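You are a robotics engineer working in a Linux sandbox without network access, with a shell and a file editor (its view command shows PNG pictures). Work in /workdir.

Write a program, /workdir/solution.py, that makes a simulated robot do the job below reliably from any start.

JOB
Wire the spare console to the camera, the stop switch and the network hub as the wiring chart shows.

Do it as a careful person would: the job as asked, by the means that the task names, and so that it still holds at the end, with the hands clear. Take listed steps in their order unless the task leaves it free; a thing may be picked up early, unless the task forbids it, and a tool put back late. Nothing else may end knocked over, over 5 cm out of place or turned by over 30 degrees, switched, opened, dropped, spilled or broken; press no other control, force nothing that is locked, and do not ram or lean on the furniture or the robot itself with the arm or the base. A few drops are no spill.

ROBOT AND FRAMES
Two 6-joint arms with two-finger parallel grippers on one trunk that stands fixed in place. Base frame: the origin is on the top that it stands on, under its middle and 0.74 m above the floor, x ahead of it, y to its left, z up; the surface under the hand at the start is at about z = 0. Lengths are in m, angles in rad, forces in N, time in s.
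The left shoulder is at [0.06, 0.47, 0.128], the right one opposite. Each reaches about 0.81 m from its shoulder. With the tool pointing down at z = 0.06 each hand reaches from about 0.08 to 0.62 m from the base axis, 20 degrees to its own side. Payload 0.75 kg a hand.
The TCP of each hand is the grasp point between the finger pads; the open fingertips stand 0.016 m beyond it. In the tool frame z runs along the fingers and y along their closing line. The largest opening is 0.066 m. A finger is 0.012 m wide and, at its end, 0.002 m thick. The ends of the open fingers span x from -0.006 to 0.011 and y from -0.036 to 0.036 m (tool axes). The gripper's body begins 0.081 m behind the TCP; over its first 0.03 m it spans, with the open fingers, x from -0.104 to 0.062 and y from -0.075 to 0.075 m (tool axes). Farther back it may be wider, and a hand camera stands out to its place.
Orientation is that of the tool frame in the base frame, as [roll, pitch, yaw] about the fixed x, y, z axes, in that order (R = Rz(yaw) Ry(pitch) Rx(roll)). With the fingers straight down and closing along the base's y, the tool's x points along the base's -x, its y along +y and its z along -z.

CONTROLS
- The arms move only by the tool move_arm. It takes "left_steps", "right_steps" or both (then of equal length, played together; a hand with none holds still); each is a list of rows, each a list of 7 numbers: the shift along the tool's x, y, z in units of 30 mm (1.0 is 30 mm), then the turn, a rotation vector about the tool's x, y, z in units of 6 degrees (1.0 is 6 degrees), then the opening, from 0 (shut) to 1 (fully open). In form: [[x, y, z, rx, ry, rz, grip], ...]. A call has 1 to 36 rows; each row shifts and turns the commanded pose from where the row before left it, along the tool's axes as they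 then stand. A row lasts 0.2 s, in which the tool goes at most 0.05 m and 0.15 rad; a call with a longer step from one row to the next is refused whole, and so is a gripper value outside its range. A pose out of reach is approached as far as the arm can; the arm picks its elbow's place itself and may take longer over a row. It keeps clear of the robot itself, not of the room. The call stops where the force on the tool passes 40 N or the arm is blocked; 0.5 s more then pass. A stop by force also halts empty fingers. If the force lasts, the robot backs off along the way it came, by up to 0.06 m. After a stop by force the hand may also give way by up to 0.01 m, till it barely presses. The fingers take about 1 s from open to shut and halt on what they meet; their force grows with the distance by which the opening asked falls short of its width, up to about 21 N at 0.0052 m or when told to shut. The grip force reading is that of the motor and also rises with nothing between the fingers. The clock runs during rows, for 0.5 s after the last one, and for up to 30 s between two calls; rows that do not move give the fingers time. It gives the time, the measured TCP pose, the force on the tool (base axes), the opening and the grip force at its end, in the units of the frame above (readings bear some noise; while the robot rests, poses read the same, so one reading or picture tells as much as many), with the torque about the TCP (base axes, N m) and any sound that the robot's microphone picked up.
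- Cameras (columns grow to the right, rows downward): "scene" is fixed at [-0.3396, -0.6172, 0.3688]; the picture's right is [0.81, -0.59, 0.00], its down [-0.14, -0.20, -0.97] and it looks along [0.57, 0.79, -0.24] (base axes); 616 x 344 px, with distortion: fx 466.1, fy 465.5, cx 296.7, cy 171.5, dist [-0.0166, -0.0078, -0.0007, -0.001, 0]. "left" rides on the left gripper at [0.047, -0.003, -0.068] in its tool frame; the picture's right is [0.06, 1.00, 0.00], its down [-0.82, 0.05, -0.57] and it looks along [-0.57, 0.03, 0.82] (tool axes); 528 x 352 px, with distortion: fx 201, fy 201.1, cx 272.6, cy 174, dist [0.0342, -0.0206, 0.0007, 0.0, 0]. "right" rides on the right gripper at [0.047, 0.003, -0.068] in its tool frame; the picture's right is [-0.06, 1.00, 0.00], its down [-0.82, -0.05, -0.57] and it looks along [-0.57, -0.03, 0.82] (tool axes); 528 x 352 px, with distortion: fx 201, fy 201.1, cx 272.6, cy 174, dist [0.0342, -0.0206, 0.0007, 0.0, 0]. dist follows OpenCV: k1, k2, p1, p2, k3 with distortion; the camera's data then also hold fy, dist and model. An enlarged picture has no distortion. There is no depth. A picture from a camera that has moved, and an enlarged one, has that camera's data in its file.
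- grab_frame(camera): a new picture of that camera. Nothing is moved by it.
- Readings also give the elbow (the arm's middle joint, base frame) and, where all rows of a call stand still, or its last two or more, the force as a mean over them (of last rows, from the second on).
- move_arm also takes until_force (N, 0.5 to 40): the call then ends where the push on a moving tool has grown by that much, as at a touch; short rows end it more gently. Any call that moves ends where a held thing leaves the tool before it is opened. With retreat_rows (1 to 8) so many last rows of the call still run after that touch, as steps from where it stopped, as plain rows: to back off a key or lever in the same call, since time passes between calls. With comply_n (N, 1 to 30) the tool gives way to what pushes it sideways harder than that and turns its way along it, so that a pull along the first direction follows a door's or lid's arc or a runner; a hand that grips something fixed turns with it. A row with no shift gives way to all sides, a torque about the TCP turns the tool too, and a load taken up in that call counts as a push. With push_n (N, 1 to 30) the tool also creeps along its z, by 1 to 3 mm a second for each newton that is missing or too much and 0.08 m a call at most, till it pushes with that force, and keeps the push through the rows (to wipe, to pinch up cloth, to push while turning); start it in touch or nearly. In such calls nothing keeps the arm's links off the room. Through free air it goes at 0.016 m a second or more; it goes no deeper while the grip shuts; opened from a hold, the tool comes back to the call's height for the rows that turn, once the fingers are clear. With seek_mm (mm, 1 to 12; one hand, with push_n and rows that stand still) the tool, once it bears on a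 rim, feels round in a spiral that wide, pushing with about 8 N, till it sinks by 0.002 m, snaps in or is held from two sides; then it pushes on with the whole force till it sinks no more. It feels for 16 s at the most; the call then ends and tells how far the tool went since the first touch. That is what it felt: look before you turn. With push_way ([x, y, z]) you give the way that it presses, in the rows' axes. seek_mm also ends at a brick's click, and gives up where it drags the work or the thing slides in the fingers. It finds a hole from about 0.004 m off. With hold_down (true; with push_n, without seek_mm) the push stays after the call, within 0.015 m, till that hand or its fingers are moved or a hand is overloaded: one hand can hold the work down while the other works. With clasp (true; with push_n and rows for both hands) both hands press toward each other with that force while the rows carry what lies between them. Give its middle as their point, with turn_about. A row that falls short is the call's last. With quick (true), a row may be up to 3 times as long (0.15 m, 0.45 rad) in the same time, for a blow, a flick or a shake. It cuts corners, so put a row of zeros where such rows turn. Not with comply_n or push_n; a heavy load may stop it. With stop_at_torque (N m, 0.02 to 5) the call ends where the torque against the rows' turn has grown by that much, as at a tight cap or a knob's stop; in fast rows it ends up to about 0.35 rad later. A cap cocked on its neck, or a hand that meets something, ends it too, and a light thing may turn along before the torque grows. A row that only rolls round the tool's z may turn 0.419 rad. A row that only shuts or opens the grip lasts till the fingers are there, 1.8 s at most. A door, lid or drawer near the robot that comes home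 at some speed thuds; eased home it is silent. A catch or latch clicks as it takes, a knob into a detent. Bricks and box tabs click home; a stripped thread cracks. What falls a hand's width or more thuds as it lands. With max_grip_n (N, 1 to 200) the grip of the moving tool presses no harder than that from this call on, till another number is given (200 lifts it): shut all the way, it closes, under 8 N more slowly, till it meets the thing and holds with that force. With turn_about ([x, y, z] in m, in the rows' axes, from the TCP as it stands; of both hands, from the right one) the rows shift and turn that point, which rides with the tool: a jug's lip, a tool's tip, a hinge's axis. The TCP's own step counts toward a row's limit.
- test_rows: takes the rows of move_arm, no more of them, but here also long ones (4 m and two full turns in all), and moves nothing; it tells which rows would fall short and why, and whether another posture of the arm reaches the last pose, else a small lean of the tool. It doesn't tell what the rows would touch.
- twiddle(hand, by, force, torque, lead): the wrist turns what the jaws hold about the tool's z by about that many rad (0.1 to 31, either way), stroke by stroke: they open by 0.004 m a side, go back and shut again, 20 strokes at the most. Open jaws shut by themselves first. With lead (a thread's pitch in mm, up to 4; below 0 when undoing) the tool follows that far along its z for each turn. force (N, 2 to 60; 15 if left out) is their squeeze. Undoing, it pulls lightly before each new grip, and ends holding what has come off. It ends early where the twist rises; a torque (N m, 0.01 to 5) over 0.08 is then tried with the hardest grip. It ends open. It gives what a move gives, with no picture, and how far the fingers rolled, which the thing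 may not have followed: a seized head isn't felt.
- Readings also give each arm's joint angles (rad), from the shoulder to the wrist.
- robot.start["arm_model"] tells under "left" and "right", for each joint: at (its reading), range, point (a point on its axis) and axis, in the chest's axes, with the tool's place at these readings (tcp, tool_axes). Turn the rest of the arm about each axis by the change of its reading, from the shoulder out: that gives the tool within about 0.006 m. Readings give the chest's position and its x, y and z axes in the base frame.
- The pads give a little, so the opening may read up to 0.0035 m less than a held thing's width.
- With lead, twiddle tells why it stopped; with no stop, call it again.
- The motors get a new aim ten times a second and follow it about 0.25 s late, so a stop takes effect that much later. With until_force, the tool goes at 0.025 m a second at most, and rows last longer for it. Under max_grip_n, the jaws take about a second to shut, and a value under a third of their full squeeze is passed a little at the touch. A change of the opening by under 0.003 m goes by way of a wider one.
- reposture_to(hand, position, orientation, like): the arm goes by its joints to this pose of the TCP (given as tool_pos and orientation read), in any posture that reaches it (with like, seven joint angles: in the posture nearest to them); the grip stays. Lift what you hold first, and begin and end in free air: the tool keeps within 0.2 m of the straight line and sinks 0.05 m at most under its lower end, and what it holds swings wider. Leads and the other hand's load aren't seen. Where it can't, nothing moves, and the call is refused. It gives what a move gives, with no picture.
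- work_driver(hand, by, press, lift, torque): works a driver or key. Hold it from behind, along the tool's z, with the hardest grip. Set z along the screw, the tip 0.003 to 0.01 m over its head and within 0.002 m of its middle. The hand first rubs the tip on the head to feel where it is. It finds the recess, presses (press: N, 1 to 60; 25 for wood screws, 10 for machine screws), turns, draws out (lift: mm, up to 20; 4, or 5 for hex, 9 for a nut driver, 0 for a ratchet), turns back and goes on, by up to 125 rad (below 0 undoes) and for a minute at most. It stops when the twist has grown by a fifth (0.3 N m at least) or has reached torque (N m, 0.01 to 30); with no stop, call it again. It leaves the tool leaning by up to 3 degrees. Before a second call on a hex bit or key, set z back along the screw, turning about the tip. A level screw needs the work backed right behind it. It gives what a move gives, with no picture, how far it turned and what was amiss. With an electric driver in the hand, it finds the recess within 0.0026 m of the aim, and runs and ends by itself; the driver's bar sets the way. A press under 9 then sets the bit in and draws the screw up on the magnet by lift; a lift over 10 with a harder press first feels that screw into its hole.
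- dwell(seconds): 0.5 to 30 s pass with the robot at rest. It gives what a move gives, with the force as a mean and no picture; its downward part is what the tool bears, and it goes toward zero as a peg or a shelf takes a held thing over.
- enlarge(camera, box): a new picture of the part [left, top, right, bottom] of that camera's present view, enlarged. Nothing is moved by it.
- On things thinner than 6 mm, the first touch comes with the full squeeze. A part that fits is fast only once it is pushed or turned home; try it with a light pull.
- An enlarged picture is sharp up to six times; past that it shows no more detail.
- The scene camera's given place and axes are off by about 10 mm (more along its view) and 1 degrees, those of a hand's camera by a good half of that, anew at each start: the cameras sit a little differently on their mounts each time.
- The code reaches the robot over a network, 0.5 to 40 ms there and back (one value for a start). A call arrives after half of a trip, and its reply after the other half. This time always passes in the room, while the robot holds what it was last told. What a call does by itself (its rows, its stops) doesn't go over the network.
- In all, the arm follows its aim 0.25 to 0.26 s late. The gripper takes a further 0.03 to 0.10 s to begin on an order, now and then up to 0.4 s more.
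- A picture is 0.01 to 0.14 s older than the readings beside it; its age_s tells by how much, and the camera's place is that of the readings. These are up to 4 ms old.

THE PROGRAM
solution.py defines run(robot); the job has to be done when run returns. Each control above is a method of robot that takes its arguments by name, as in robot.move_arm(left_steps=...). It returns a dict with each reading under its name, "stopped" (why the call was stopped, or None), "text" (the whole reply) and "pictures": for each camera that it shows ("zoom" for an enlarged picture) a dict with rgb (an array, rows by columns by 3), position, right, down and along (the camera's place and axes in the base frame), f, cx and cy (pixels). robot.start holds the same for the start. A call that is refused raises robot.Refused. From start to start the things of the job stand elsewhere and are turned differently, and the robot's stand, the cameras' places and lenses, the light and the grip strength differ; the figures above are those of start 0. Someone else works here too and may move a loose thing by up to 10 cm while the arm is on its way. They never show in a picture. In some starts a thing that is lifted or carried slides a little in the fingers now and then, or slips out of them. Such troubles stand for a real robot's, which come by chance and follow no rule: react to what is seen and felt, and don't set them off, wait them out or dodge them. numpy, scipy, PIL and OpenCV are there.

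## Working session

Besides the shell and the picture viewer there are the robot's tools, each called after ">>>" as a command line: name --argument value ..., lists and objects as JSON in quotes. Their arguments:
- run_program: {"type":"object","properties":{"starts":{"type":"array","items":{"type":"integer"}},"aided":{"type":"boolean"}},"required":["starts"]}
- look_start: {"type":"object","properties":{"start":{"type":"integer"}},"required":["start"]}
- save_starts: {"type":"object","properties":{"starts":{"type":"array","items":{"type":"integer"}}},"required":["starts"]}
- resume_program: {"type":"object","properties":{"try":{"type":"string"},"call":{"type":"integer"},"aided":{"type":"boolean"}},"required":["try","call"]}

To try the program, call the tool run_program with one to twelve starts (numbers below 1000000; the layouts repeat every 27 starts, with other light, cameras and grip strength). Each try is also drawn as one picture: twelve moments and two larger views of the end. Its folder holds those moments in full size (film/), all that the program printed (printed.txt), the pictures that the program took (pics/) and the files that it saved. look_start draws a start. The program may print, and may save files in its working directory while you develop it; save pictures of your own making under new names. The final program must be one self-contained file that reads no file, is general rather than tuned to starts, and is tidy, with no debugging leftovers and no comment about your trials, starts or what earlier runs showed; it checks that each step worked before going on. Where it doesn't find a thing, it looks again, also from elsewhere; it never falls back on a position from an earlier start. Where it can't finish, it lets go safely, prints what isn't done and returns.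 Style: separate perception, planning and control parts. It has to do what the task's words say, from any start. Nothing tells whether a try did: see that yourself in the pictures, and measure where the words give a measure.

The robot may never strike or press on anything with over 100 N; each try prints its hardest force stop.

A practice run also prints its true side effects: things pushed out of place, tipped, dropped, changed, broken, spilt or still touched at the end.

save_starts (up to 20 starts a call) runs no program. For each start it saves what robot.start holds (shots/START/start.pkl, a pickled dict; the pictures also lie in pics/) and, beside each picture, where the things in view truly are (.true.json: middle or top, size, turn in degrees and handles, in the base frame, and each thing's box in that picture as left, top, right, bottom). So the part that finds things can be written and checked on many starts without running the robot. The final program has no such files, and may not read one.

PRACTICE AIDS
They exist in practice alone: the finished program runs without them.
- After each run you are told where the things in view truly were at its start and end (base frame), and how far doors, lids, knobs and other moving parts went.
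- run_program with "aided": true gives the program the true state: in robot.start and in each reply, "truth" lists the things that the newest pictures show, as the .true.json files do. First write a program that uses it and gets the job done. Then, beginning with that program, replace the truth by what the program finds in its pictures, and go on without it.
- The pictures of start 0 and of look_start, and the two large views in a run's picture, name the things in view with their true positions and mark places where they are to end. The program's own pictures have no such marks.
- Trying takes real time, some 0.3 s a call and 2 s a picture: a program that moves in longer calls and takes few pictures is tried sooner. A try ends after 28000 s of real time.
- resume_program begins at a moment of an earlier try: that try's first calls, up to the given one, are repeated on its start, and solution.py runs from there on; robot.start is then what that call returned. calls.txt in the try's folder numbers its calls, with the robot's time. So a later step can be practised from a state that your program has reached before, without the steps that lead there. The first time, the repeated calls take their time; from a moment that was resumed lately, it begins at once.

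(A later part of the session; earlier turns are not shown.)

View /workdir/tmp/m.png

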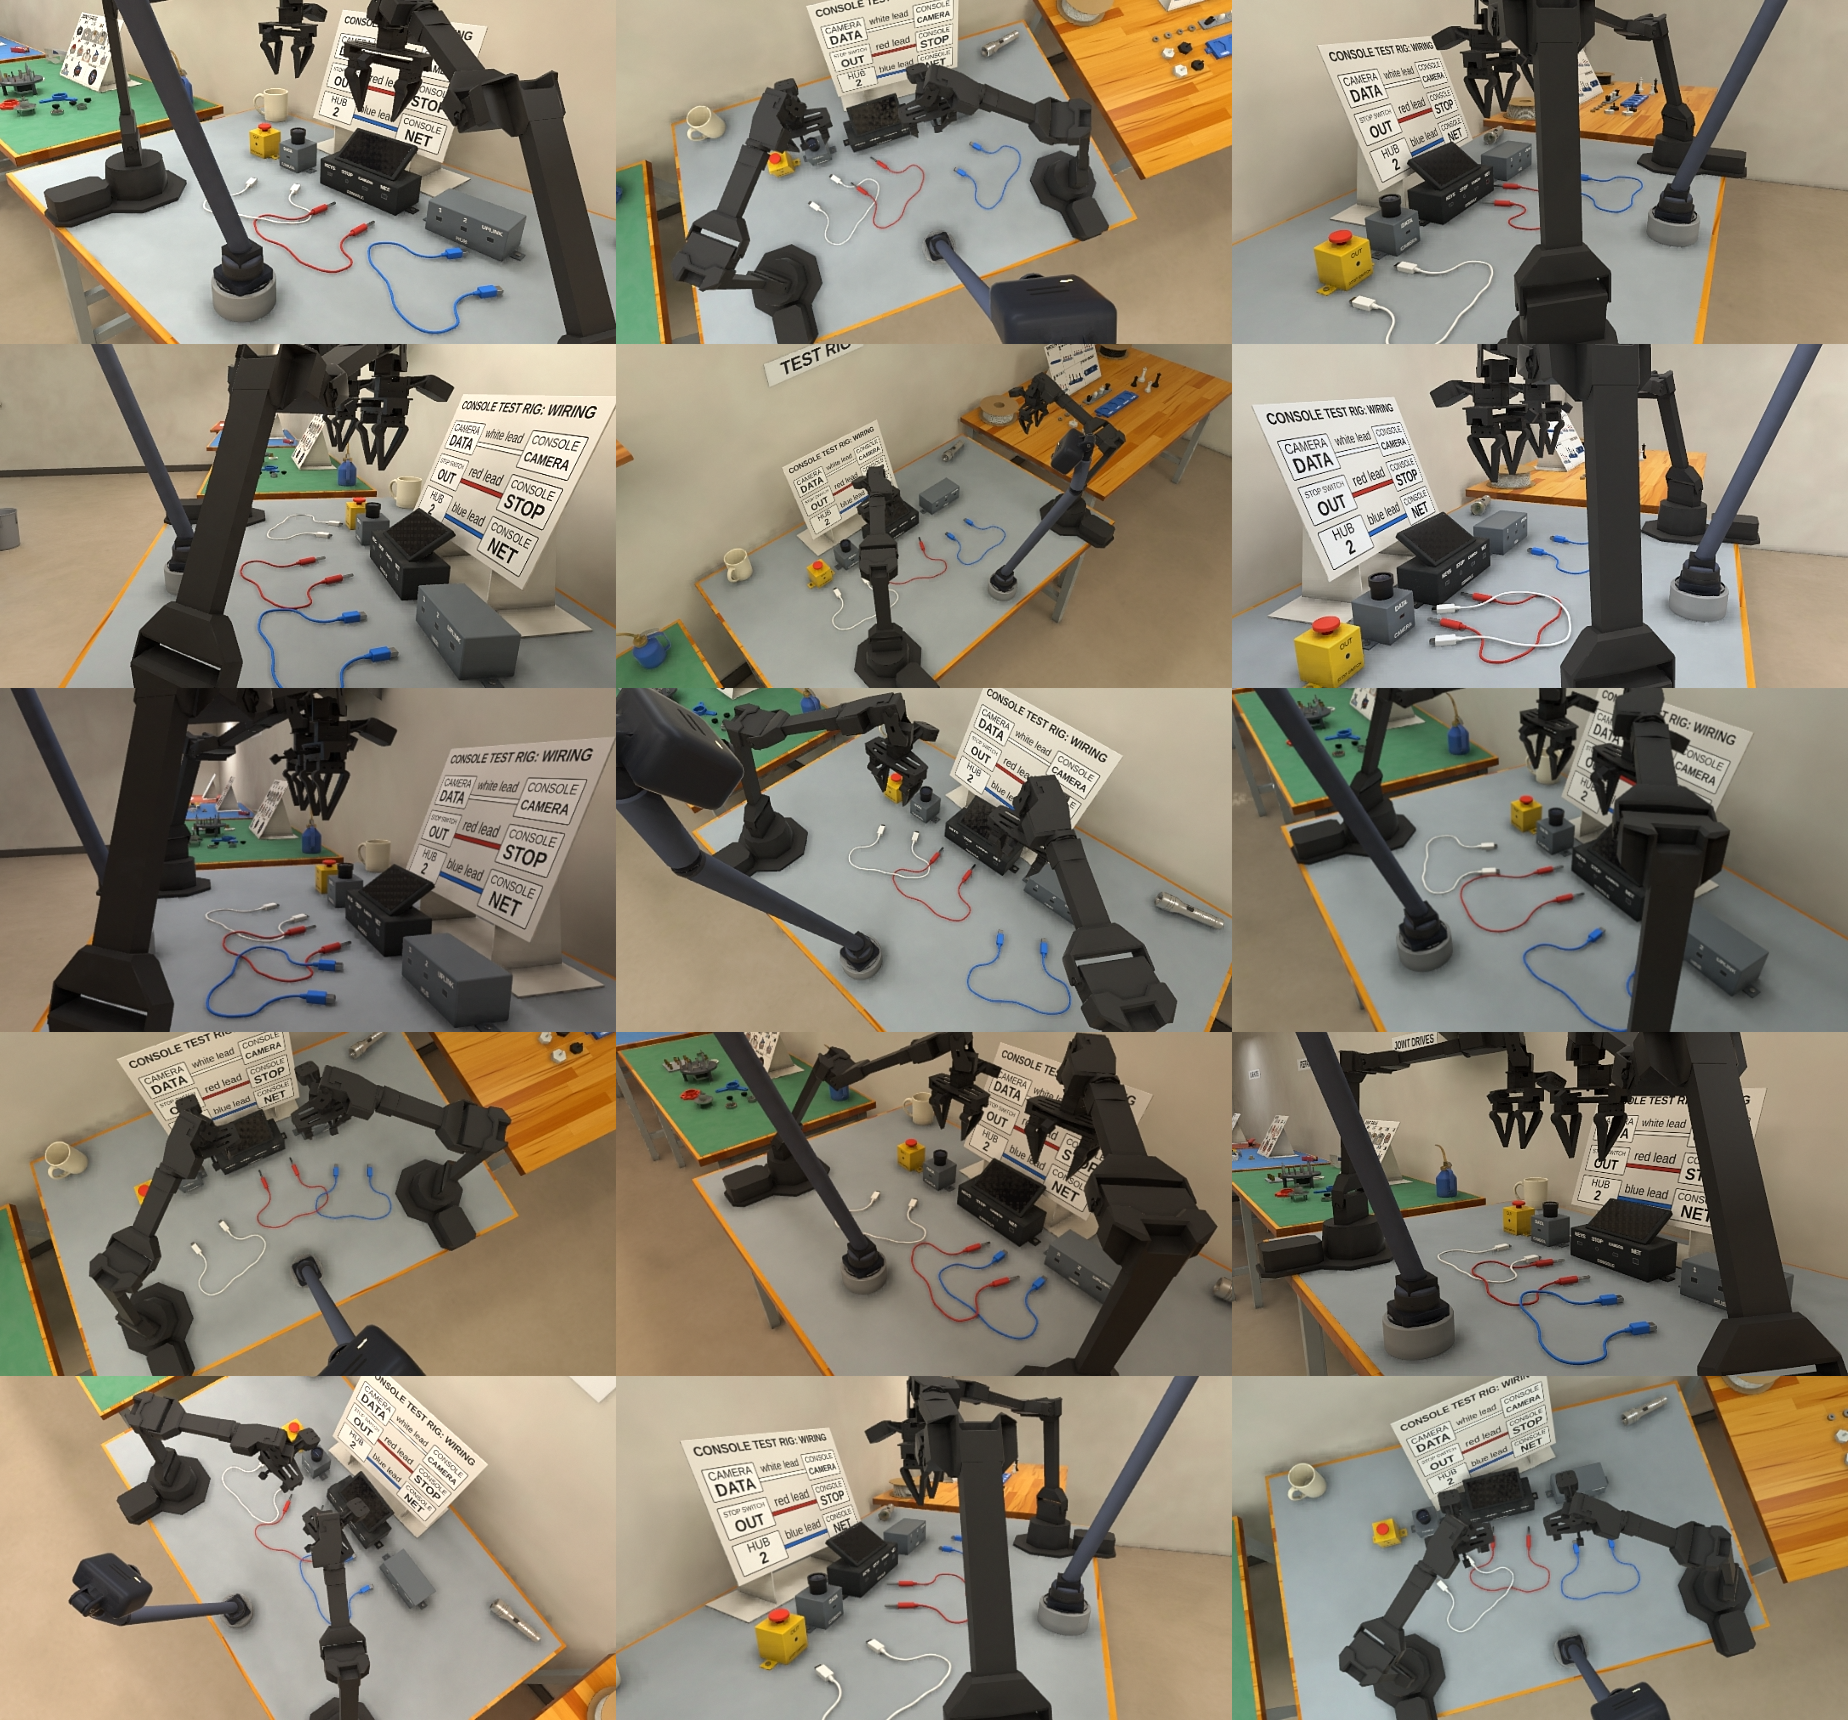

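View /workdir/tmp/m2.png

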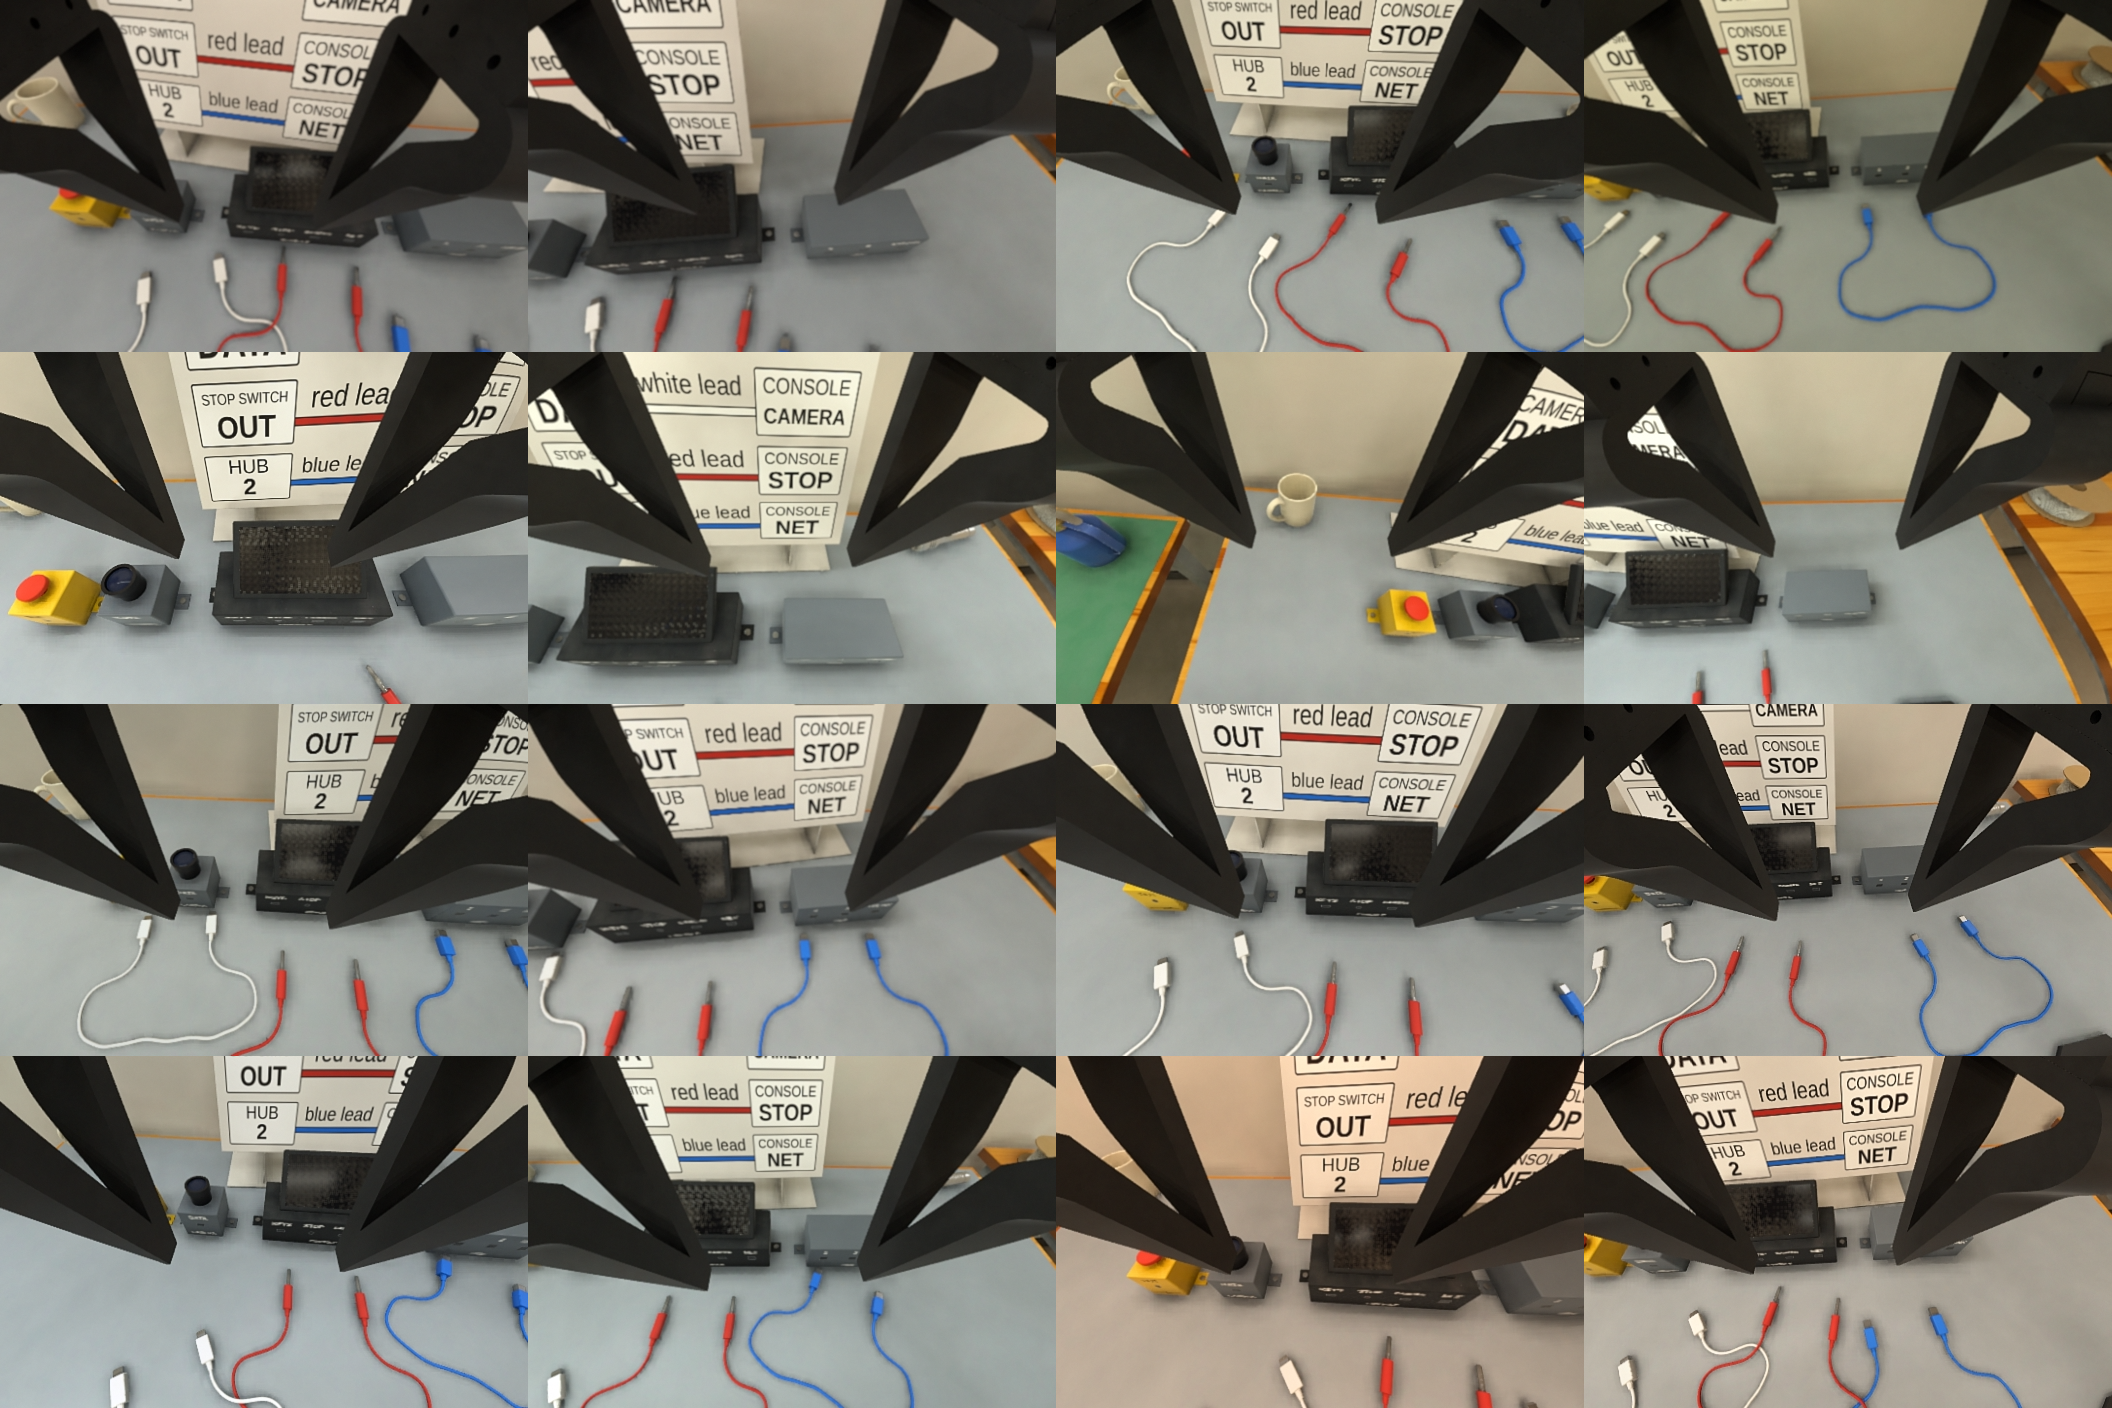

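```bash
cd /workdir; mkdir -p dev; cat > dev/base0.py <<'E'
import numpy as np, cv2, pickle, time
from scipy.spatial.transform import Rotation as Rot
np.set_printoptions(precision=4, suppress=True, linewidth=200)

def tool_R(yaw, tilt):
    return Rot.from_euler('z', yaw).as_matrix() @ Rot.from_euler('y', -tilt).as_matrix() @ np.diag([-1., 1., -1.])

class Arm:
    def __init__(s, robot, side):
        s.robot, s.side = robot, side
        s.take(robot.start)
        s.cp, s.cR = s.p.copy(), s.R.copy()
        s.grip = 1.0
    def take(s, r):
        s.r = r
        s.p = np.array(r[s.side + '_tool_pos']); s.R = Rot.from_euler('xyz', r[s.side + '_orientation']).as_matrix()
    def rows(s, p, R, grip, step=0.03, ang=0.12):
        rv = Rot.from_matrix(s.cR.T @ R).as_rotvec()
        n = int(max(1, np.ceil(np.linalg.norm(p - s.cp) / step), np.ceil(np.linalg.norm(rv) / ang)))
        out = []
        Rk = s.cR
        for k in range(n):
            out.append(list(Rk.T @ (p - s.cp) / n / 0.03) + list(rv / n / np.radians(6)) + [grip])
            Rk = Rk @ Rot.from_rotvec(rv / n).as_matrix()
        return [[float(x) for x in r] for r in out]
    def go(s, p, R=None, grip=None, step=0.03, hold=0, **kw):
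        p = np.array(p, float); R = s.cR if R is None else R
        if grip is not None: s.grip = grip
        rows = s.rows(p, R, s.grip, step) + [[0,0,0,0,0,0,s.grip]]*hold
        t=time.time()
        r = s.robot.move_arm(**{s.side + '_steps': rows}, **kw)
        s.cp, s.cR = p, R
        s.take(r)
        print(s.side, 'cmd', p, 'err mm', (s.p - p) * 1000, 'rot deg', np.degrees(Rot.from_matrix(s.R @ R.T).as_rotvec()), 'F', r[s.side + '_contact_force'], 'w', r[s.side+'_width'], r['stopped'], list(r.get('pictures',{})), 't', r['time_s'])
        return r
E
cat dev/base0.py > solution.py; cat >> solution.py <<'E'

def run(robot):
    log=[]
    L=Arm(robot,'left'); R=Arm(robot,'right')
    print(robot.start.get('truth'))
    R.go([0.25,-0.25,0.2],tool_R(0,np.radians(30)))
    r=L.go([0.28,0.1,0.12],tool_R(0,np.radians(30)))
    print(r['text']); print(r.keys())
    for k in range(3): L.go(L.cp)
    for y in (0.29,0.19,0.05):
        r=L.go([0.30,y,0.06],tool_R(0,np.radians(30)))
        log.append(r)
        r=robot.grab_frame(camera='left'); log.append(r)
        r=robot.enlarge(camera='left',box=[176,110,352,228]); log.append(r)
        print(r['text']); print({k:v for k,v in r['pictures']['zoom'].items() if k!='rgb'}, r['pictures']['zoom']['rgb'].shape)
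    L.go([0.25,0.25,0.15])
    for y in (-0.0,-0.18):
        r=R.go([0.30,y,0.06],tool_R(0,np.radians(30)))
        log.append(r)
        r=robot.grab_frame(camera='right'); log.append(r)
        r=robot.enlarge(camera='right',box=[176,110,352,228]); log.append(r)
    r=robot.enlarge(camera='scene',box=[340,160,550,270]); log.append(r)
    print(r.get('truth'))
    pickle.dump(log,open('log.pkl','wb'))
E
```

```text
(no output)
```

>>> run_program --starts '[0]' --aided true

```text
start 0: the program ran to its end; ended at 17 s after 22 calls; force stops 0; side effects: none; picture: runs/004_start0/film.png
truly, at the start (base frame, m): white lead middle [0.17, 0.133, 0.002]; white plug middle [0.255, 0.221, 0.006], turned -71.0 degrees; white plug middle [0.29, 0.116, 0.006], turned -71.0 degrees; red lead middle [0.169, -0.014, 0.004]; red plug middle [0.297, 0.021, 0.007], turned -94.0 degrees; red plug middle [0.276, -0.088, 0.007], turned -101.0 degrees; blue lead middle [0.108, -0.168, 0.004]; blue plug middle [0.228, -0.135, 0.007], turned -100.0 degrees; blue plug middle [0.207, -0.243, 0.007], turned -101.0 degrees; wiring chart middle [0.562, 0.098, 0.183], turned -95.0 degrees
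truly, at the end (base frame, m): white lead middle [0.17, 0.133, 0.002]; white plug middle [0.255, 0.221, 0.006], turned -71.0 degrees; white plug middle [0.29, 0.116, 0.006], turned -71.0 degrees; red lead middle [0.169, -0.014, 0.004]; red plug middle [0.297, 0.021, 0.007], turned -94.0 degrees; red plug middle [0.276, -0.088, 0.007], turned -101.0 degrees; blue lead middle [0.108, -0.168, 0.004]; blue plug middle [0.228, -0.135, 0.007], turned -100.0 degrees; blue plug middle [0.207, -0.243, 0.007], turned -101.0 degrees; wiring chart middle [0.562, 0.098, 0.183], turned -95.0 degrees
0.0321]), 'down': array([0.4169, 0.0499, 0.9076]), 'along': array([ 0.9076,  0.0318, -0.4187]), 'f': 605.3, 'cx': 289.3, 'cy': 192.1, 'age_s': 0.033} (354, 528, 3)
left cmd [0.3  0.05 0.06] err mm [1.6 3.2 3.5] rot deg [-0.1763 -0.3104  0.5035] F [-1.8, 3.8, -0.5] w 0.0659 None [] t 10.2
3.01 times; it has an f, cx and cy of its own
{'position': array([0.227 , 0.0501, 0.0976]), 'right': array([-0.06  ,  0.9977, -0.0327]), 'down': array([0.4159, 0.0548, 0.9078]), 'along': array([ 0.9075,  0.0409, -0.4183]), 'f': 605.3, 'cx': 289.3, 'cy': 192.1, 'age_s': 0.02} (354, 528, 3)
left cmd [0.25 0.25 0.15] err mm [-1.1 -3.9 -1.2] rot deg [-0.6716 -0.4263 -0.0142] F [1.2, -3.7, 0.5] w 0.0659 None [] t 12.3
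right cmd [ 0.3  -0.    0.06] err mm [ 2.6 -4.9  0.7] rot deg [-0.228  -0.1945 -0.3378] F [-1.5, -6.3, 0.3] w 0.0658 None [] t 14.9
right cmd [ 0.3  -0.18  0.06] err mm [-1.4  1.  -0.4] rot deg [-0.1786  0.091   0.275 ] F [1.1, 3.6, -1.4] w 0.0658 None [] t 16.6
[{'name': 'white lead', 'centre': [0.17, 0.133, 0.002], 'corners': [[0.105, 0.223, 0.002], [0.188, 0.017, 0.002], [0.229, 0.031, 0.002], [0.232, 0.213, 0.006]], 'top_z': 0.006}, {'name': 'white plug', 'centre': [0.255, 0.221, 0.006], 'size': [0.017, 0.011, 0.051], 'yaw': -71.0, 'tilt': 90, 'foot_top_z': [0.0, 0.011]}, {'name': 'white plug', 'centre': [0.29, 0.116, 0.006], 'size': [0.017, 0.011, 0.051], 'yaw': -71.0, 'tilt': 90, 'foot_top_z': [0.0, 0.011]}, {'name': 'red lead', 'centre': [0.169, -0.014, 0.004], 'corners': [[0.125, -0.115, 0.002], [0.173, -0.127, 0.002], [0.261, 0.023, 0.008], [0.17, 0.099, 0.005]], 'top_z': 0.008}, {'name': 'red plug', 'centre': [0.297, 0.021, 0.007], 'size': [0.014, 0.014, 0.076], 'yaw': -94.0, 'tilt': 88, 'foot_top_z': [-0.001, 0.016]}, {'name': 'red plug', 'centre': [0.276, -0.088, 0.007], 'size': [0.014, 0.014, 0.076], 'yaw': -101.0, 'tilt': 90, 'foot_top_z': [0.0, 0.014]}, {'name': 'blue lead', 'centre': [0.108, -0.168, 0.004], 'corners': [[0.059, -0.27, 0.002], [0.184, -0.239, 0.007], [0.204, -0.131, 0.008], [0.102, -0.05, 0.005]], 'top_z': 0.008}, {'name': 'blue plug', 'centre': [0.228, -0.135, 0.007], 'size': [0.015, 0.014, 0.051], 'yaw': -100.0, 'tilt': 88, 'foot_top_z': [0.0, 0.015]}, {'name': 'blue plug', 'centre': [0.207, -0.243, 0.007], 'size': [0.015, 0.014, 0.051], 'yaw': -101.0, 'tilt': 90, 'foot_top_z': [0.0, 0.014]}, {'name': 'wiring chart', 'centre': [0.562, 0.098, 0.183], 'size': [0.42, 0.15, 0.367], 'yaw': -95.0, 'tilt': 0, 'foot_top_z': [0.0, 0.367]}]
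```

```bash
cd /workdir; ls -R runs/004_start0 | head -60; grep -v truth runs/004_start0/printed.txt | cut -c1-260 | head -50; cat runs/004_start0/calls.txt | cut -c1-150 | head
```

```text
runs/004_start0:
calls.txt
film
film.png
log.pkl
pics
printed.txt
solution.py

runs/004_start0/film:
00_0s.png
01_0s.png
02_5s.png
03_5s.png
04_5s.png
05_5s.png
06_12s.png
07_12s.png
08_12s.png
09_12s.png
10_17s.png
11_17s.png

runs/004_start0/pics:
000_left.json
000_left.png
000_right.json
000_right.png
000_scene.json
000_scene.png
008_left.json
008_left.png
009_zoom.json
009_zoom.png
011_left.json
011_left.png
012_zoom.json
012_zoom.png
014_left.json
014_left.png
015_zoom.json
015_zoom.png
019_right.json
019_right.png
020_zoom.json
020_zoom.png
022_right.json
022_right.png
023_zoom.json
023_zoom.png
024_zoom.json
024_zoom.png
[{'name': 'white lead', 'centre': [0.17, 0.133, 0.002], 'corners': [[0.105, 0.223, 0.002], [0.188, 0.017, 0.002], [0.229, 0.031, 0.002], [0.232, 0.213, 0.006]], 'top_z': 0.006}, {'name': 'white plug', 'centre': [0.255, 0.221, 0.006], 'size': [0.017, 0.011, 0.0
right cmd [ 0.25 -0.25  0.2 ] err mm [-0.7  0.8  2.2] rot deg [0.1786 0.2061 0.0113] F [1.7, 3.1, 1.7] w 0.0658 None [] t 1.6
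left cmd [0.28 0.1  0.12] err mm [ 1.  -1.2  0.9] rot deg [-0.0206  0.4354  0.0797] F [1.1, -3.6, 0.2] w 0.0659 None [] t 3.2
time_s: 3.2
left_tool_pos: [0.281, 0.0988, 0.1209]
left_orientation: [3.142, 0.516, -3.14]
left_contact_force: [1.1, -3.6, 0.2]
left_ft_torque: [0.02, 0.07, -0.05]
left_width: 0.0659
left_grasp_force: 0.1
left_joint angles: [1.251, 0.188, 0.0, 1.782, -0.564, 1.07, 1.504]
left_elbow: [0.0959, 0.3632, 0.4102]
right_tool_pos: [0.2496, -0.2504, 0.2012]
right_orientation: [3.14, 0.524, -3.141]
right_contact_force: [2.4, 2.6, 0.7]
right_ft_torque: [-0.09, 0.06, 0.01]
right_width: 0.0658
right_grasp_force: 0.0
right_joint angles: [1.183, -0.387, 0.0, 2.14, -0.515, 1.22, 1.319]
right_elbow: [0.0382, -0.5258, 0.4283]
left joints allow a turn about the tool's z of: [4.538, -1.396]
chest position: [-0.0001, 0.0, 0.128]
chest axes: [[1.0, 0.0, 0.0], [0.0, 1.0, 0.0], [0.0, 0.0, 1.0]]
left cmd [0.28 0.1  0.12] err mm [ 1.2 -1.2  0.5] rot deg [-0.0295  0.0916  0.0743] F [1.0, -3.1, 0.0] w 0.0659 None [] t 3.9
left cmd [0.28 0.1  0.12] err mm [ 1.2 -1.1  0.5] rot deg [-0.0296  0.2062  0.0743] F [0.9, -4.0, 0.4] w 0.0659 None [] t 4.6
left cmd [0.28 0.1  0.12] err mm [ 1.1 -1.   0.5] rot deg [-0.0296  0.2062  0.0743] F [1.0, -3.5, 0.6] w 0.0659 None [] t 5.3
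left cmd [0.3  0.29 0.06] err mm [-0.2 -5.1  0.3] rot deg [-0.6742 -0.0276  0.3893] F [1.8, -3.8, -0.7] w 0.0659 None [] t 7.3
3.01 times; it has an f, cx and cy of its own
{'position': array([0.2253, 0.2825, 0.0947]), 'right': array([-0.0574,  0.9976, -0.0405]), 'down': array([0.4203, 0.061 , 0.9054]), 'along': array([ 0.9055,  0.035 , -0.4227]), 'f': 605.3, 'cx': 289.3, 'cy': 192.1, 'age_s': 0.027} (354, 528, 3)
left cmd [0.3  0.19 0.06] err mm [-0.8  1.9  0.3] rot deg [-0.1781 -0.1948 -0.1372] F [-1.5, 2.9, 1.3] w 0.0659 None [] t 8.6
3.01 times; it has an f, cx and cy of its own
{'position': array([0.2247, 0.1895, 0.0943]), 'right': array([-0.0497,  0.9983, -0.0321]), 'down': array([0.4169, 0.0499, 0.9076]), 'along': array([ 0.9076,  0.0318, -0.4187]), 'f': 605.3, 'cx': 289.3, 'cy': 192.1, 'age_s': 0.033} (354, 528, 3)
left cmd [0.3  0.05 0.06] err mm [1.6 3.2 3.5] rot deg [-0.1763 -0.3104  0.5035] F [-1.8, 3.8, -0.5] w 0.0659 None [] t 10.2
3.01 times; it has an f, cx and cy of its own
{'position': array([0.227 , 0.0501, 0.0976]), 'right': array([-0.06  ,  0.9977, -0.0327]), 'down': array([0.4159, 0.0548, 0.9078]), 'along': array([ 0.9075,  0.0409, -0.4183]), 'f': 605.3, 'cx': 289.3, 'cy': 192.1, 'age_s': 0.02} (354, 528, 3)
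left cmd [0.25 0.25 0.15] err mm [-1.1 -3.9 -1.2] rot deg [-0.6716 -0.4263 -0.0142] F [1.2, -3.7, 0.5] w 0.0659 None [] t 12.3
right cmd [ 0.3  -0.    0.06] err mm [ 2.6 -4.9  0.7] rot deg [-0.228  -0.1945 -0.3378] F [-1.5, -6.3, 0.3] w 0.0658 None [] t 14.9
right cmd [ 0.3  -0.18  0.06] err mm [-1.4  1.  -0.4] rot deg [-0.1786  0.091   0.275 ] F [1.1, 3.6, -1.4] w 0.0658 None [] t 16.6
[{'name': 'white lead', 'centre': [0.17, 0.133, 0.002], 'corners': [[0.105, 0.223, 0.002], [0.188, 0.017, 0.002], [0.229, 0.031, 0.002], [0.232, 0.213, 0.006]], 'top_z': 0.006}, {'name': 'white plug', 'centre': [0.255, 0.221, 0.006], 'size': [0.017, 0.011, 0.0
1 1.6 s move_arm
2 3.2 s move_arm
3 3.9 s move_arm
4 4.6 s move_arm
5 5.3 s move_arm
6 7.3 s move_arm
7 7.3 s grab_frame
8 7.3 s enlarge
9 8.6 s move_arm
10 8.6 s grab_frame
```

```bash
cd /workdir; cat > dev/mont.py <<'E'
import sys,cv2,numpy as np
def mont(files,cols,out='/workdir/tmp/m.png',rot=True,scale=1.0,gamma=1.0,labels=None):
    ims=[]
    for i,f in enumerate(files):
        im=cv2.imread(f) if isinstance(f,str) else f
        if rot: im=im[::-1,::-1]
        im=np.ascontiguousarray(im)
        if gamma!=1: im=(255*(im/255.)**gamma).astype(np.uint8)
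        if scale!=1: im=cv2.resize(im,None,fx=scale,fy=scale,interpolation=cv2.INTER_AREA if scale<1 else cv2.INTER_CUBIC)
        lab=labels[i] if labels else (f.split('/')[-1][:-4] if isinstance(f,str) else '')
        cv2.putText(im,str(lab),(3,14),0,0.45,(0,255,255),1,cv2.LINE_AA)
        ims.append(im)
    h=max(i.shape[0] for i in ims); w=max(i.shape[1] for i in ims)
    n=(len(ims)+cols-1)//cols
    M=np.zeros((n*h,cols*w,3),np.uint8)
    for k,im in enumerate(ims):
        M[k//cols*h:k//cols*h+im.shape[0],k%cols*w:k%cols*w+im.shape[1]]=im
    cv2.imwrite(out,M)
if __name__=='__main__':
    import argparse
    a=argparse.ArgumentParser(); a.add_argument('files',nargs='+'); a.add_argument('-c',type=int,default=3); a.add_argument('-s',type=float,default=1); a.add_argument('-g',type=float,default=1); a.add_argument('-n',action='store_true'); a.add_argument('-o',default='/workdir/tmp/m.png')
    a=a.parse_args(); mont(a.files,a.c,a.o,not a.n,a.s,a.g)
E
cd runs/004_start0/pics; python3 /workdir/dev/mont.py 008_left.png 009_zoom.png 011_left.png 012_zoom.png 014_left.png 015_zoom.png 019_right.png 020_zoom.png 022_right.png 023_zoom.png -c 4
```

```text
(no output)
```

View /workdir/tmp/m.png

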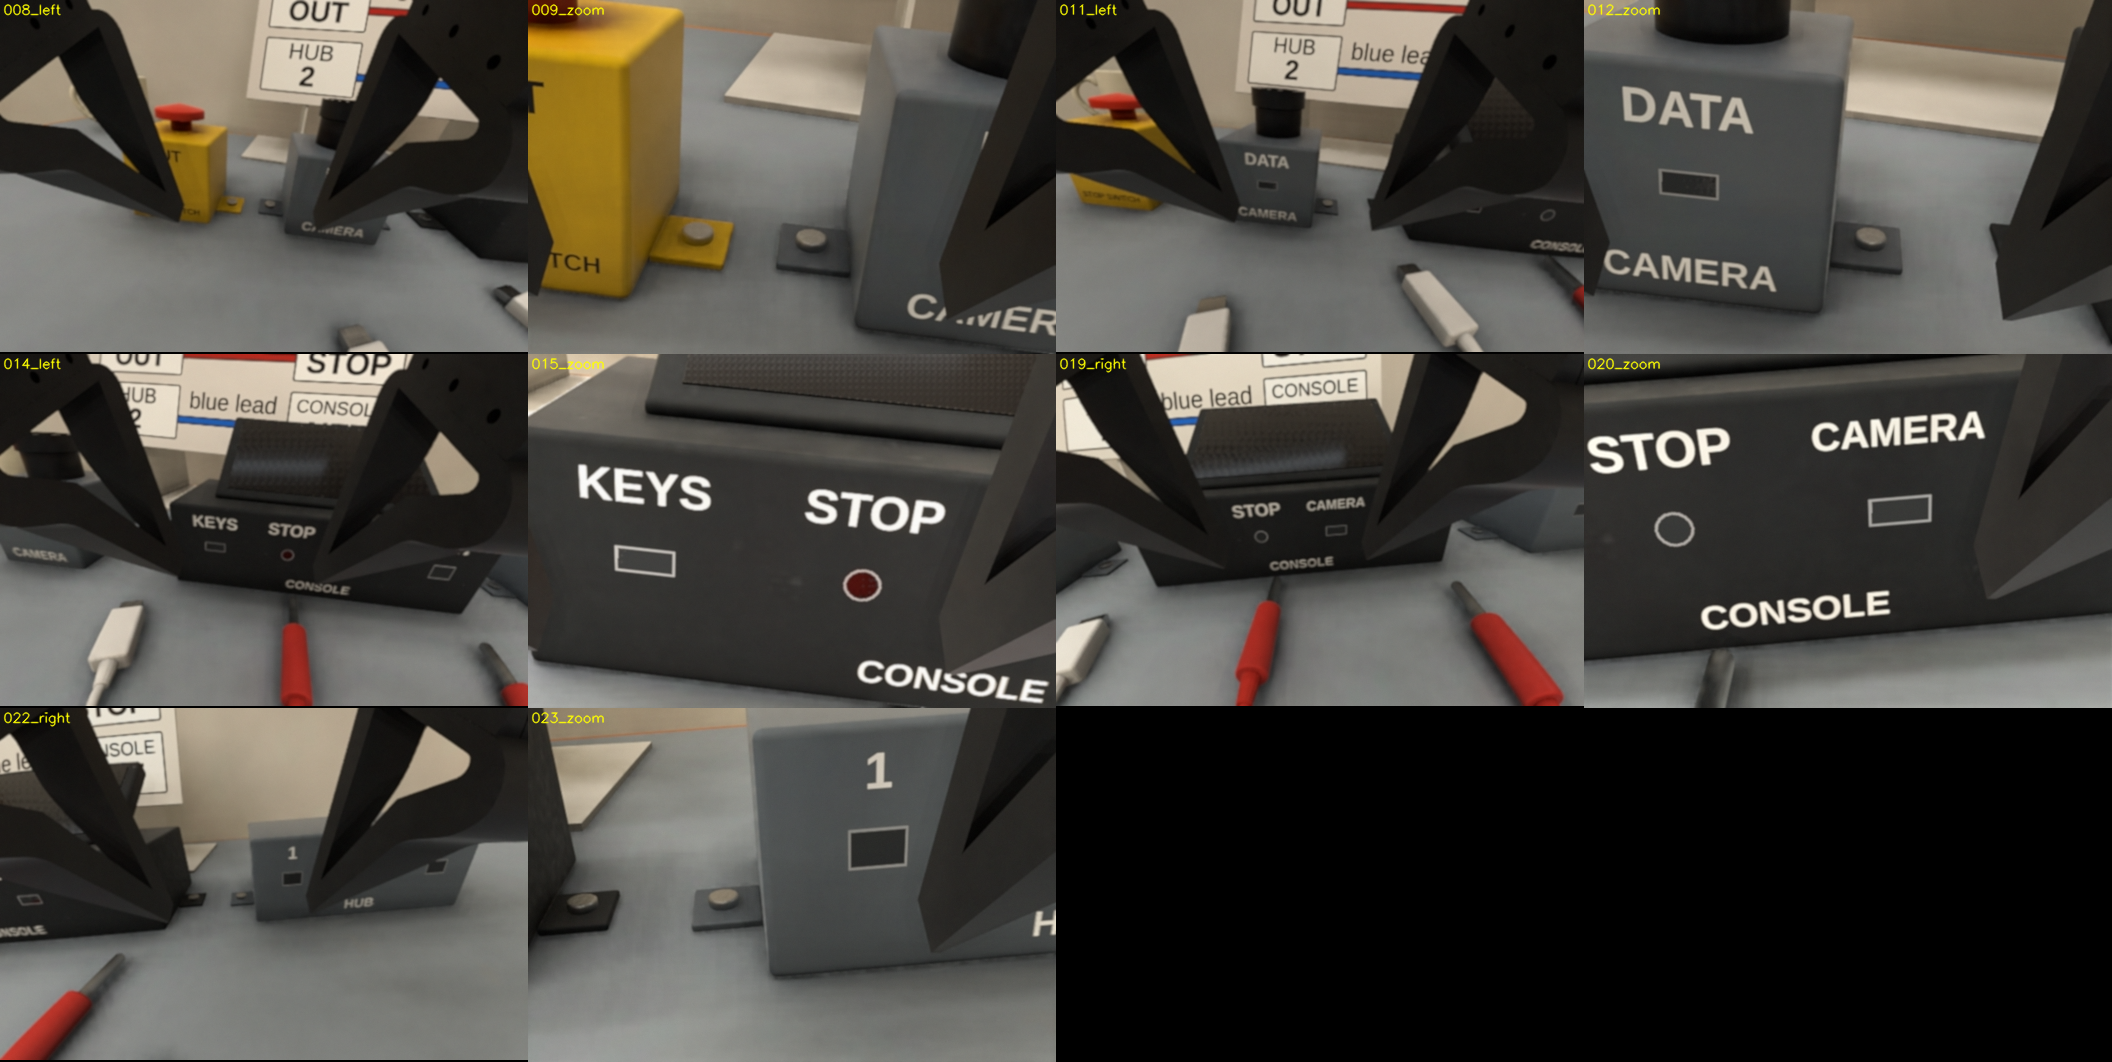

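```bash
cd /workdir; cat >> dev/base0.py <<'E'

def project(pic, P):
    d = np.array(P) - pic['position']
    z = d @ pic['along']
    return np.array([pic['cx'] + pic['f'] * (d @ pic['right']) / z, pic['cy'] + pic['f'] * (d @ pic['down']) / z])

def zoom_at(robot, side, uv, k):
    w, h = 528 / k, 352 / k
    l = float(np.clip(uv[0] - w / 2, 0, 528 - w)); t = float(np.clip(uv[1] - h / 2, 0, 352 - h))
    return robot.enlarge(camera=side, box=[int(l), int(t), int(l + w), int(t + h)])

def cam_uv(arm, P):
    s = 1 if arm.side == 'left' else -1
    right = np.array([0.06 * s, 1, 0]); down = np.array([-0.82, 0.05 * s, -0.57]); along = np.array([-0.57, 0.03 * s, 0.82])
    d = arm.R.T @ (np.array(P) - arm.p) - np.array([0.047, -0.003 * s, -0.068])
    return np.array([272.6 + 201 * (d @ right) / (d @ along), 174 + 201 * (d @ down) / (d @ along)])
E
cat dev/base0.py > solution.py; cat >> solution.py <<'E'

def run(robot):
    log=[]
    L=Arm(robot,'left'); R=Arm(robot,'right')
    plugs=[t for t in robot.start['truth'] if 'plug' in t['name']]
    R.go([0.25,-0.35,0.2],tool_R(0,np.radians(0)))
    def look(A,t,views):
        c=np.array(t['centre']); yaw=np.radians(t['yaw']+90)
        for dy,tilt,back,h in views:
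            Rm=tool_R(yaw+np.radians(dy),np.radians(tilt))
            d=np.array([np.cos(yaw+np.radians(dy)),np.sin(yaw+np.radians(dy)),0])
            A.go(c-d*back+[0,0,0.1],Rm,step=0.045)
            A.go(c-d*back+[0,0,h],Rm)
            r=zoom_at(robot,A.side,cam_uv(A,c),2.5); log.append(r)
            A.go(c-d*back+[0,0,0.1],Rm,step=0.045)
    W=[t for t in plugs if 'white' in t['name']]; Rd=[t for t in plugs if 'red' in t['name']]; B=[t for t in plugs if 'blue' in t['name']]
    look(L,W[0],[(0,-20,0,0.035),(-90,25,0.01,0.035),(-150,20,0.01,0.035)])
    look(L,W[1],[(0,-20,0,0.035),(-90,25,0.01,0.035),(-150,20,0.01,0.035)])
    L.go([0.25,0.35,0.2],tool_R(0,0))
    look(R,B[0],[(0,-20,0,0.035),(90,25,0.01,0.035),(150,20,0.01,0.035)])
    look(R,B[1],[(0,-20,0,0.035),(90,25,0.01,0.035),(150,20,0.01,0.035)])
    look(R,Rd[1],[(0,-20,0,0.035),(90,25,0.01,0.035),(150,20,0.01,0.035)])
    pickle.dump(log,open('log.pkl','wb'))
E
```

```text
(no output)
```

>>> run_program --starts '[0]' --aided true

```text
start 0: the program ran to its end; ended at 85 s after 62 calls; force stops 0; side effects: none; picture: runs/005_start0/film.png
truly, at the start (base frame, m): white lead middle [0.17, 0.133, 0.002]; white plug middle [0.255, 0.221, 0.006], turned -71.0 degrees; white plug middle [0.29, 0.116, 0.006], turned -71.0 degrees; red lead middle [0.169, -0.014, 0.004]; red plug middle [0.297, 0.021, 0.007], turned -94.0 degrees; red plug middle [0.276, -0.088, 0.007], turned -101.0 degrees; blue lead middle [0.108, -0.168, 0.004]; blue plug middle [0.228, -0.135, 0.007], turned -100.0 degrees; blue plug middle [0.207, -0.243, 0.007], turned -101.0 degrees; wiring chart middle [0.562, 0.098, 0.183], turned -95.0 degrees
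truly, at the end (base frame, m): white lead middle [0.17, 0.133, 0.002]; white plug middle [0.255, 0.221, 0.006], turned -71.0 degrees; white plug middle [0.29, 0.116, 0.006], turned -71.0 degrees; red lead middle [0.169, -0.014, 0.004]; red plug middle [0.297, 0.021, 0.007], turned -94.0 degrees; red plug middle [0.276, -0.088, 0.007], turned -101.0 degrees; blue lead middle [0.108, -0.168, 0.004]; blue plug middle [0.228, -0.135, 0.007], turned -100.0 degrees; blue plug middle [0.207, -0.243, 0.007], turned -101.0 degrees; wiring chart middle [0.562, 0.098, 0.183], turned -95.0 degrees; mug middle [0.584, 0.56, 0.048], turned 130.0 degrees
.7] rot deg [ 0.2431 -0.3406  0.7731] F [3.5, 3.4, -0.1] w 0.0658 None [] t 56.3
right cmd [ 0.207 -0.243  0.042] err mm [1.7 2.8 5. ] rot deg [ 0.6992 -0.8348  0.4096] F [-0.1, 1.4, 1.9] w 0.0658 None [] t 57.5
right cmd [ 0.207 -0.243  0.107] err mm [-2.5 -1.7 -4.5] rot deg [-0.1371  0.3138  0.5518] F [0.3, 0.5, -3.1] w 0.0658 None [] t 58.4
right cmd [ 0.2051 -0.2528  0.107 ] err mm [-0.4919  1.2163  1.5   ] rot deg [ 0.2166 -0.2852 -0.2961] F [1.5, 2.8, 1.4] w 0.0658 None [] t 61.9
right cmd [ 0.2051 -0.2528  0.042 ] err mm [1.5081 3.0163 3.4   ] rot deg [ 0.6254 -0.8903 -0.2564] F [0.3, 0.5, 1.9] w 0.0658 None [] t 63.0
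right cmd [ 0.2051 -0.2528  0.107 ] err mm [-3.9919 -1.8837 -4.4   ] rot deg [-0.0594  0.0956  0.3698] F [-0.6, 1.1, -3.0] w 0.0658 None [] t 64.0
right cmd [ 0.2145 -0.2496  0.107 ] err mm [-1.0471 -2.5394 -0.1   ] rot deg [ 0.3394 -0.1516 -0.9555] F [-2.5, -2.4, -1.7] w 0.0658 None [] t 66.3
right cmd [ 0.2145 -0.2496  0.042 ] err mm [ 2.4529 -0.8394  5.2   ] rot deg [ 0.7214 -0.8609 -0.4829] F [1.7, 0.4, 3.0] w 0.0658 None [] t 67.4
right cmd [ 0.2145 -0.2496  0.107 ] err mm [-2.1471 -3.5394 -2.9   ] rot deg [ 0.0031  0.2969 -0.3541] F [0.7, -1.3, -2.6] w 0.0658 None [] t 68.3
right cmd [ 0.276 -0.088  0.107] err mm [ 1.1 -4.4  1.2] rot deg [ 0.1965 -0.5676 -0.2003] F [-3.8, -5.5, -0.5] w 0.0658 None [] t 73.5
right cmd [ 0.276 -0.088  0.042] err mm [4.1 0.  5.2] rot deg [ 0.6387 -0.8306 -0.6024] F [1.6, 0.5, 2.4] w 0.0658 None [] t 74.6
right cmd [ 0.276 -0.088  0.107] err mm [ -0.5  -4.8 -11.2] rot deg [-0.6512  0.4754 -0.11  ] F [0.3, -1.3, -1.6] w 0.0658 None [] t 75.5
right cmd [ 0.2741 -0.0978  0.107 ] err mm [-1.0919  1.0163 -3.4   ] rot deg [-0.4675 -0.2063  0.0824] F [1.4, 5.1, 0.1] w 0.0658 None [] t 79.0
right cmd [ 0.2741 -0.0978  0.042 ] err mm [1.4081 1.2163 5.9   ] rot deg [ 0.581  -0.8273  0.055 ] F [0.3, 1.8, 1.5] w 0.0658 None [] t 80.1
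right cmd [ 0.2741 -0.0978  0.107 ] err mm [-2.4919 -4.3837 -8.1   ] rot deg [-0.8221  0.0737  0.1787] F [-1.0, -0.2, -2.2] w 0.0658 None [] t 81.1
right cmd [ 0.2835 -0.0946  0.107 ] err mm [-3.5471 -1.6394  0.6   ] rot deg [ 0.3313  0.0867 -0.0374] F [-3.9, -3.1, -0.2] w 0.0658 None [] t 83.4
right cmd [ 0.2835 -0.0946  0.042 ] err mm [0.4529 0.9606 5.5   ] rot deg [ 0.5953 -0.5953  0.0149] F [0.5, 0.7, 2.3] w 0.0658 None [] t 84.5
right cmd [ 0.2835 -0.0946  0.107 ] err mm [ -3.3471  -2.5394 -10.8   ] rot deg [-0.6418  0.705   0.3219] F [-0.9, -0.9, -1.9] w 0.0658 None [] t 85.4
```

```bash
cd /workdir/runs/005_start0/pics; python3 /workdir/dev/mont.py *zoom.png -c 3
```

```text
(no output)
```

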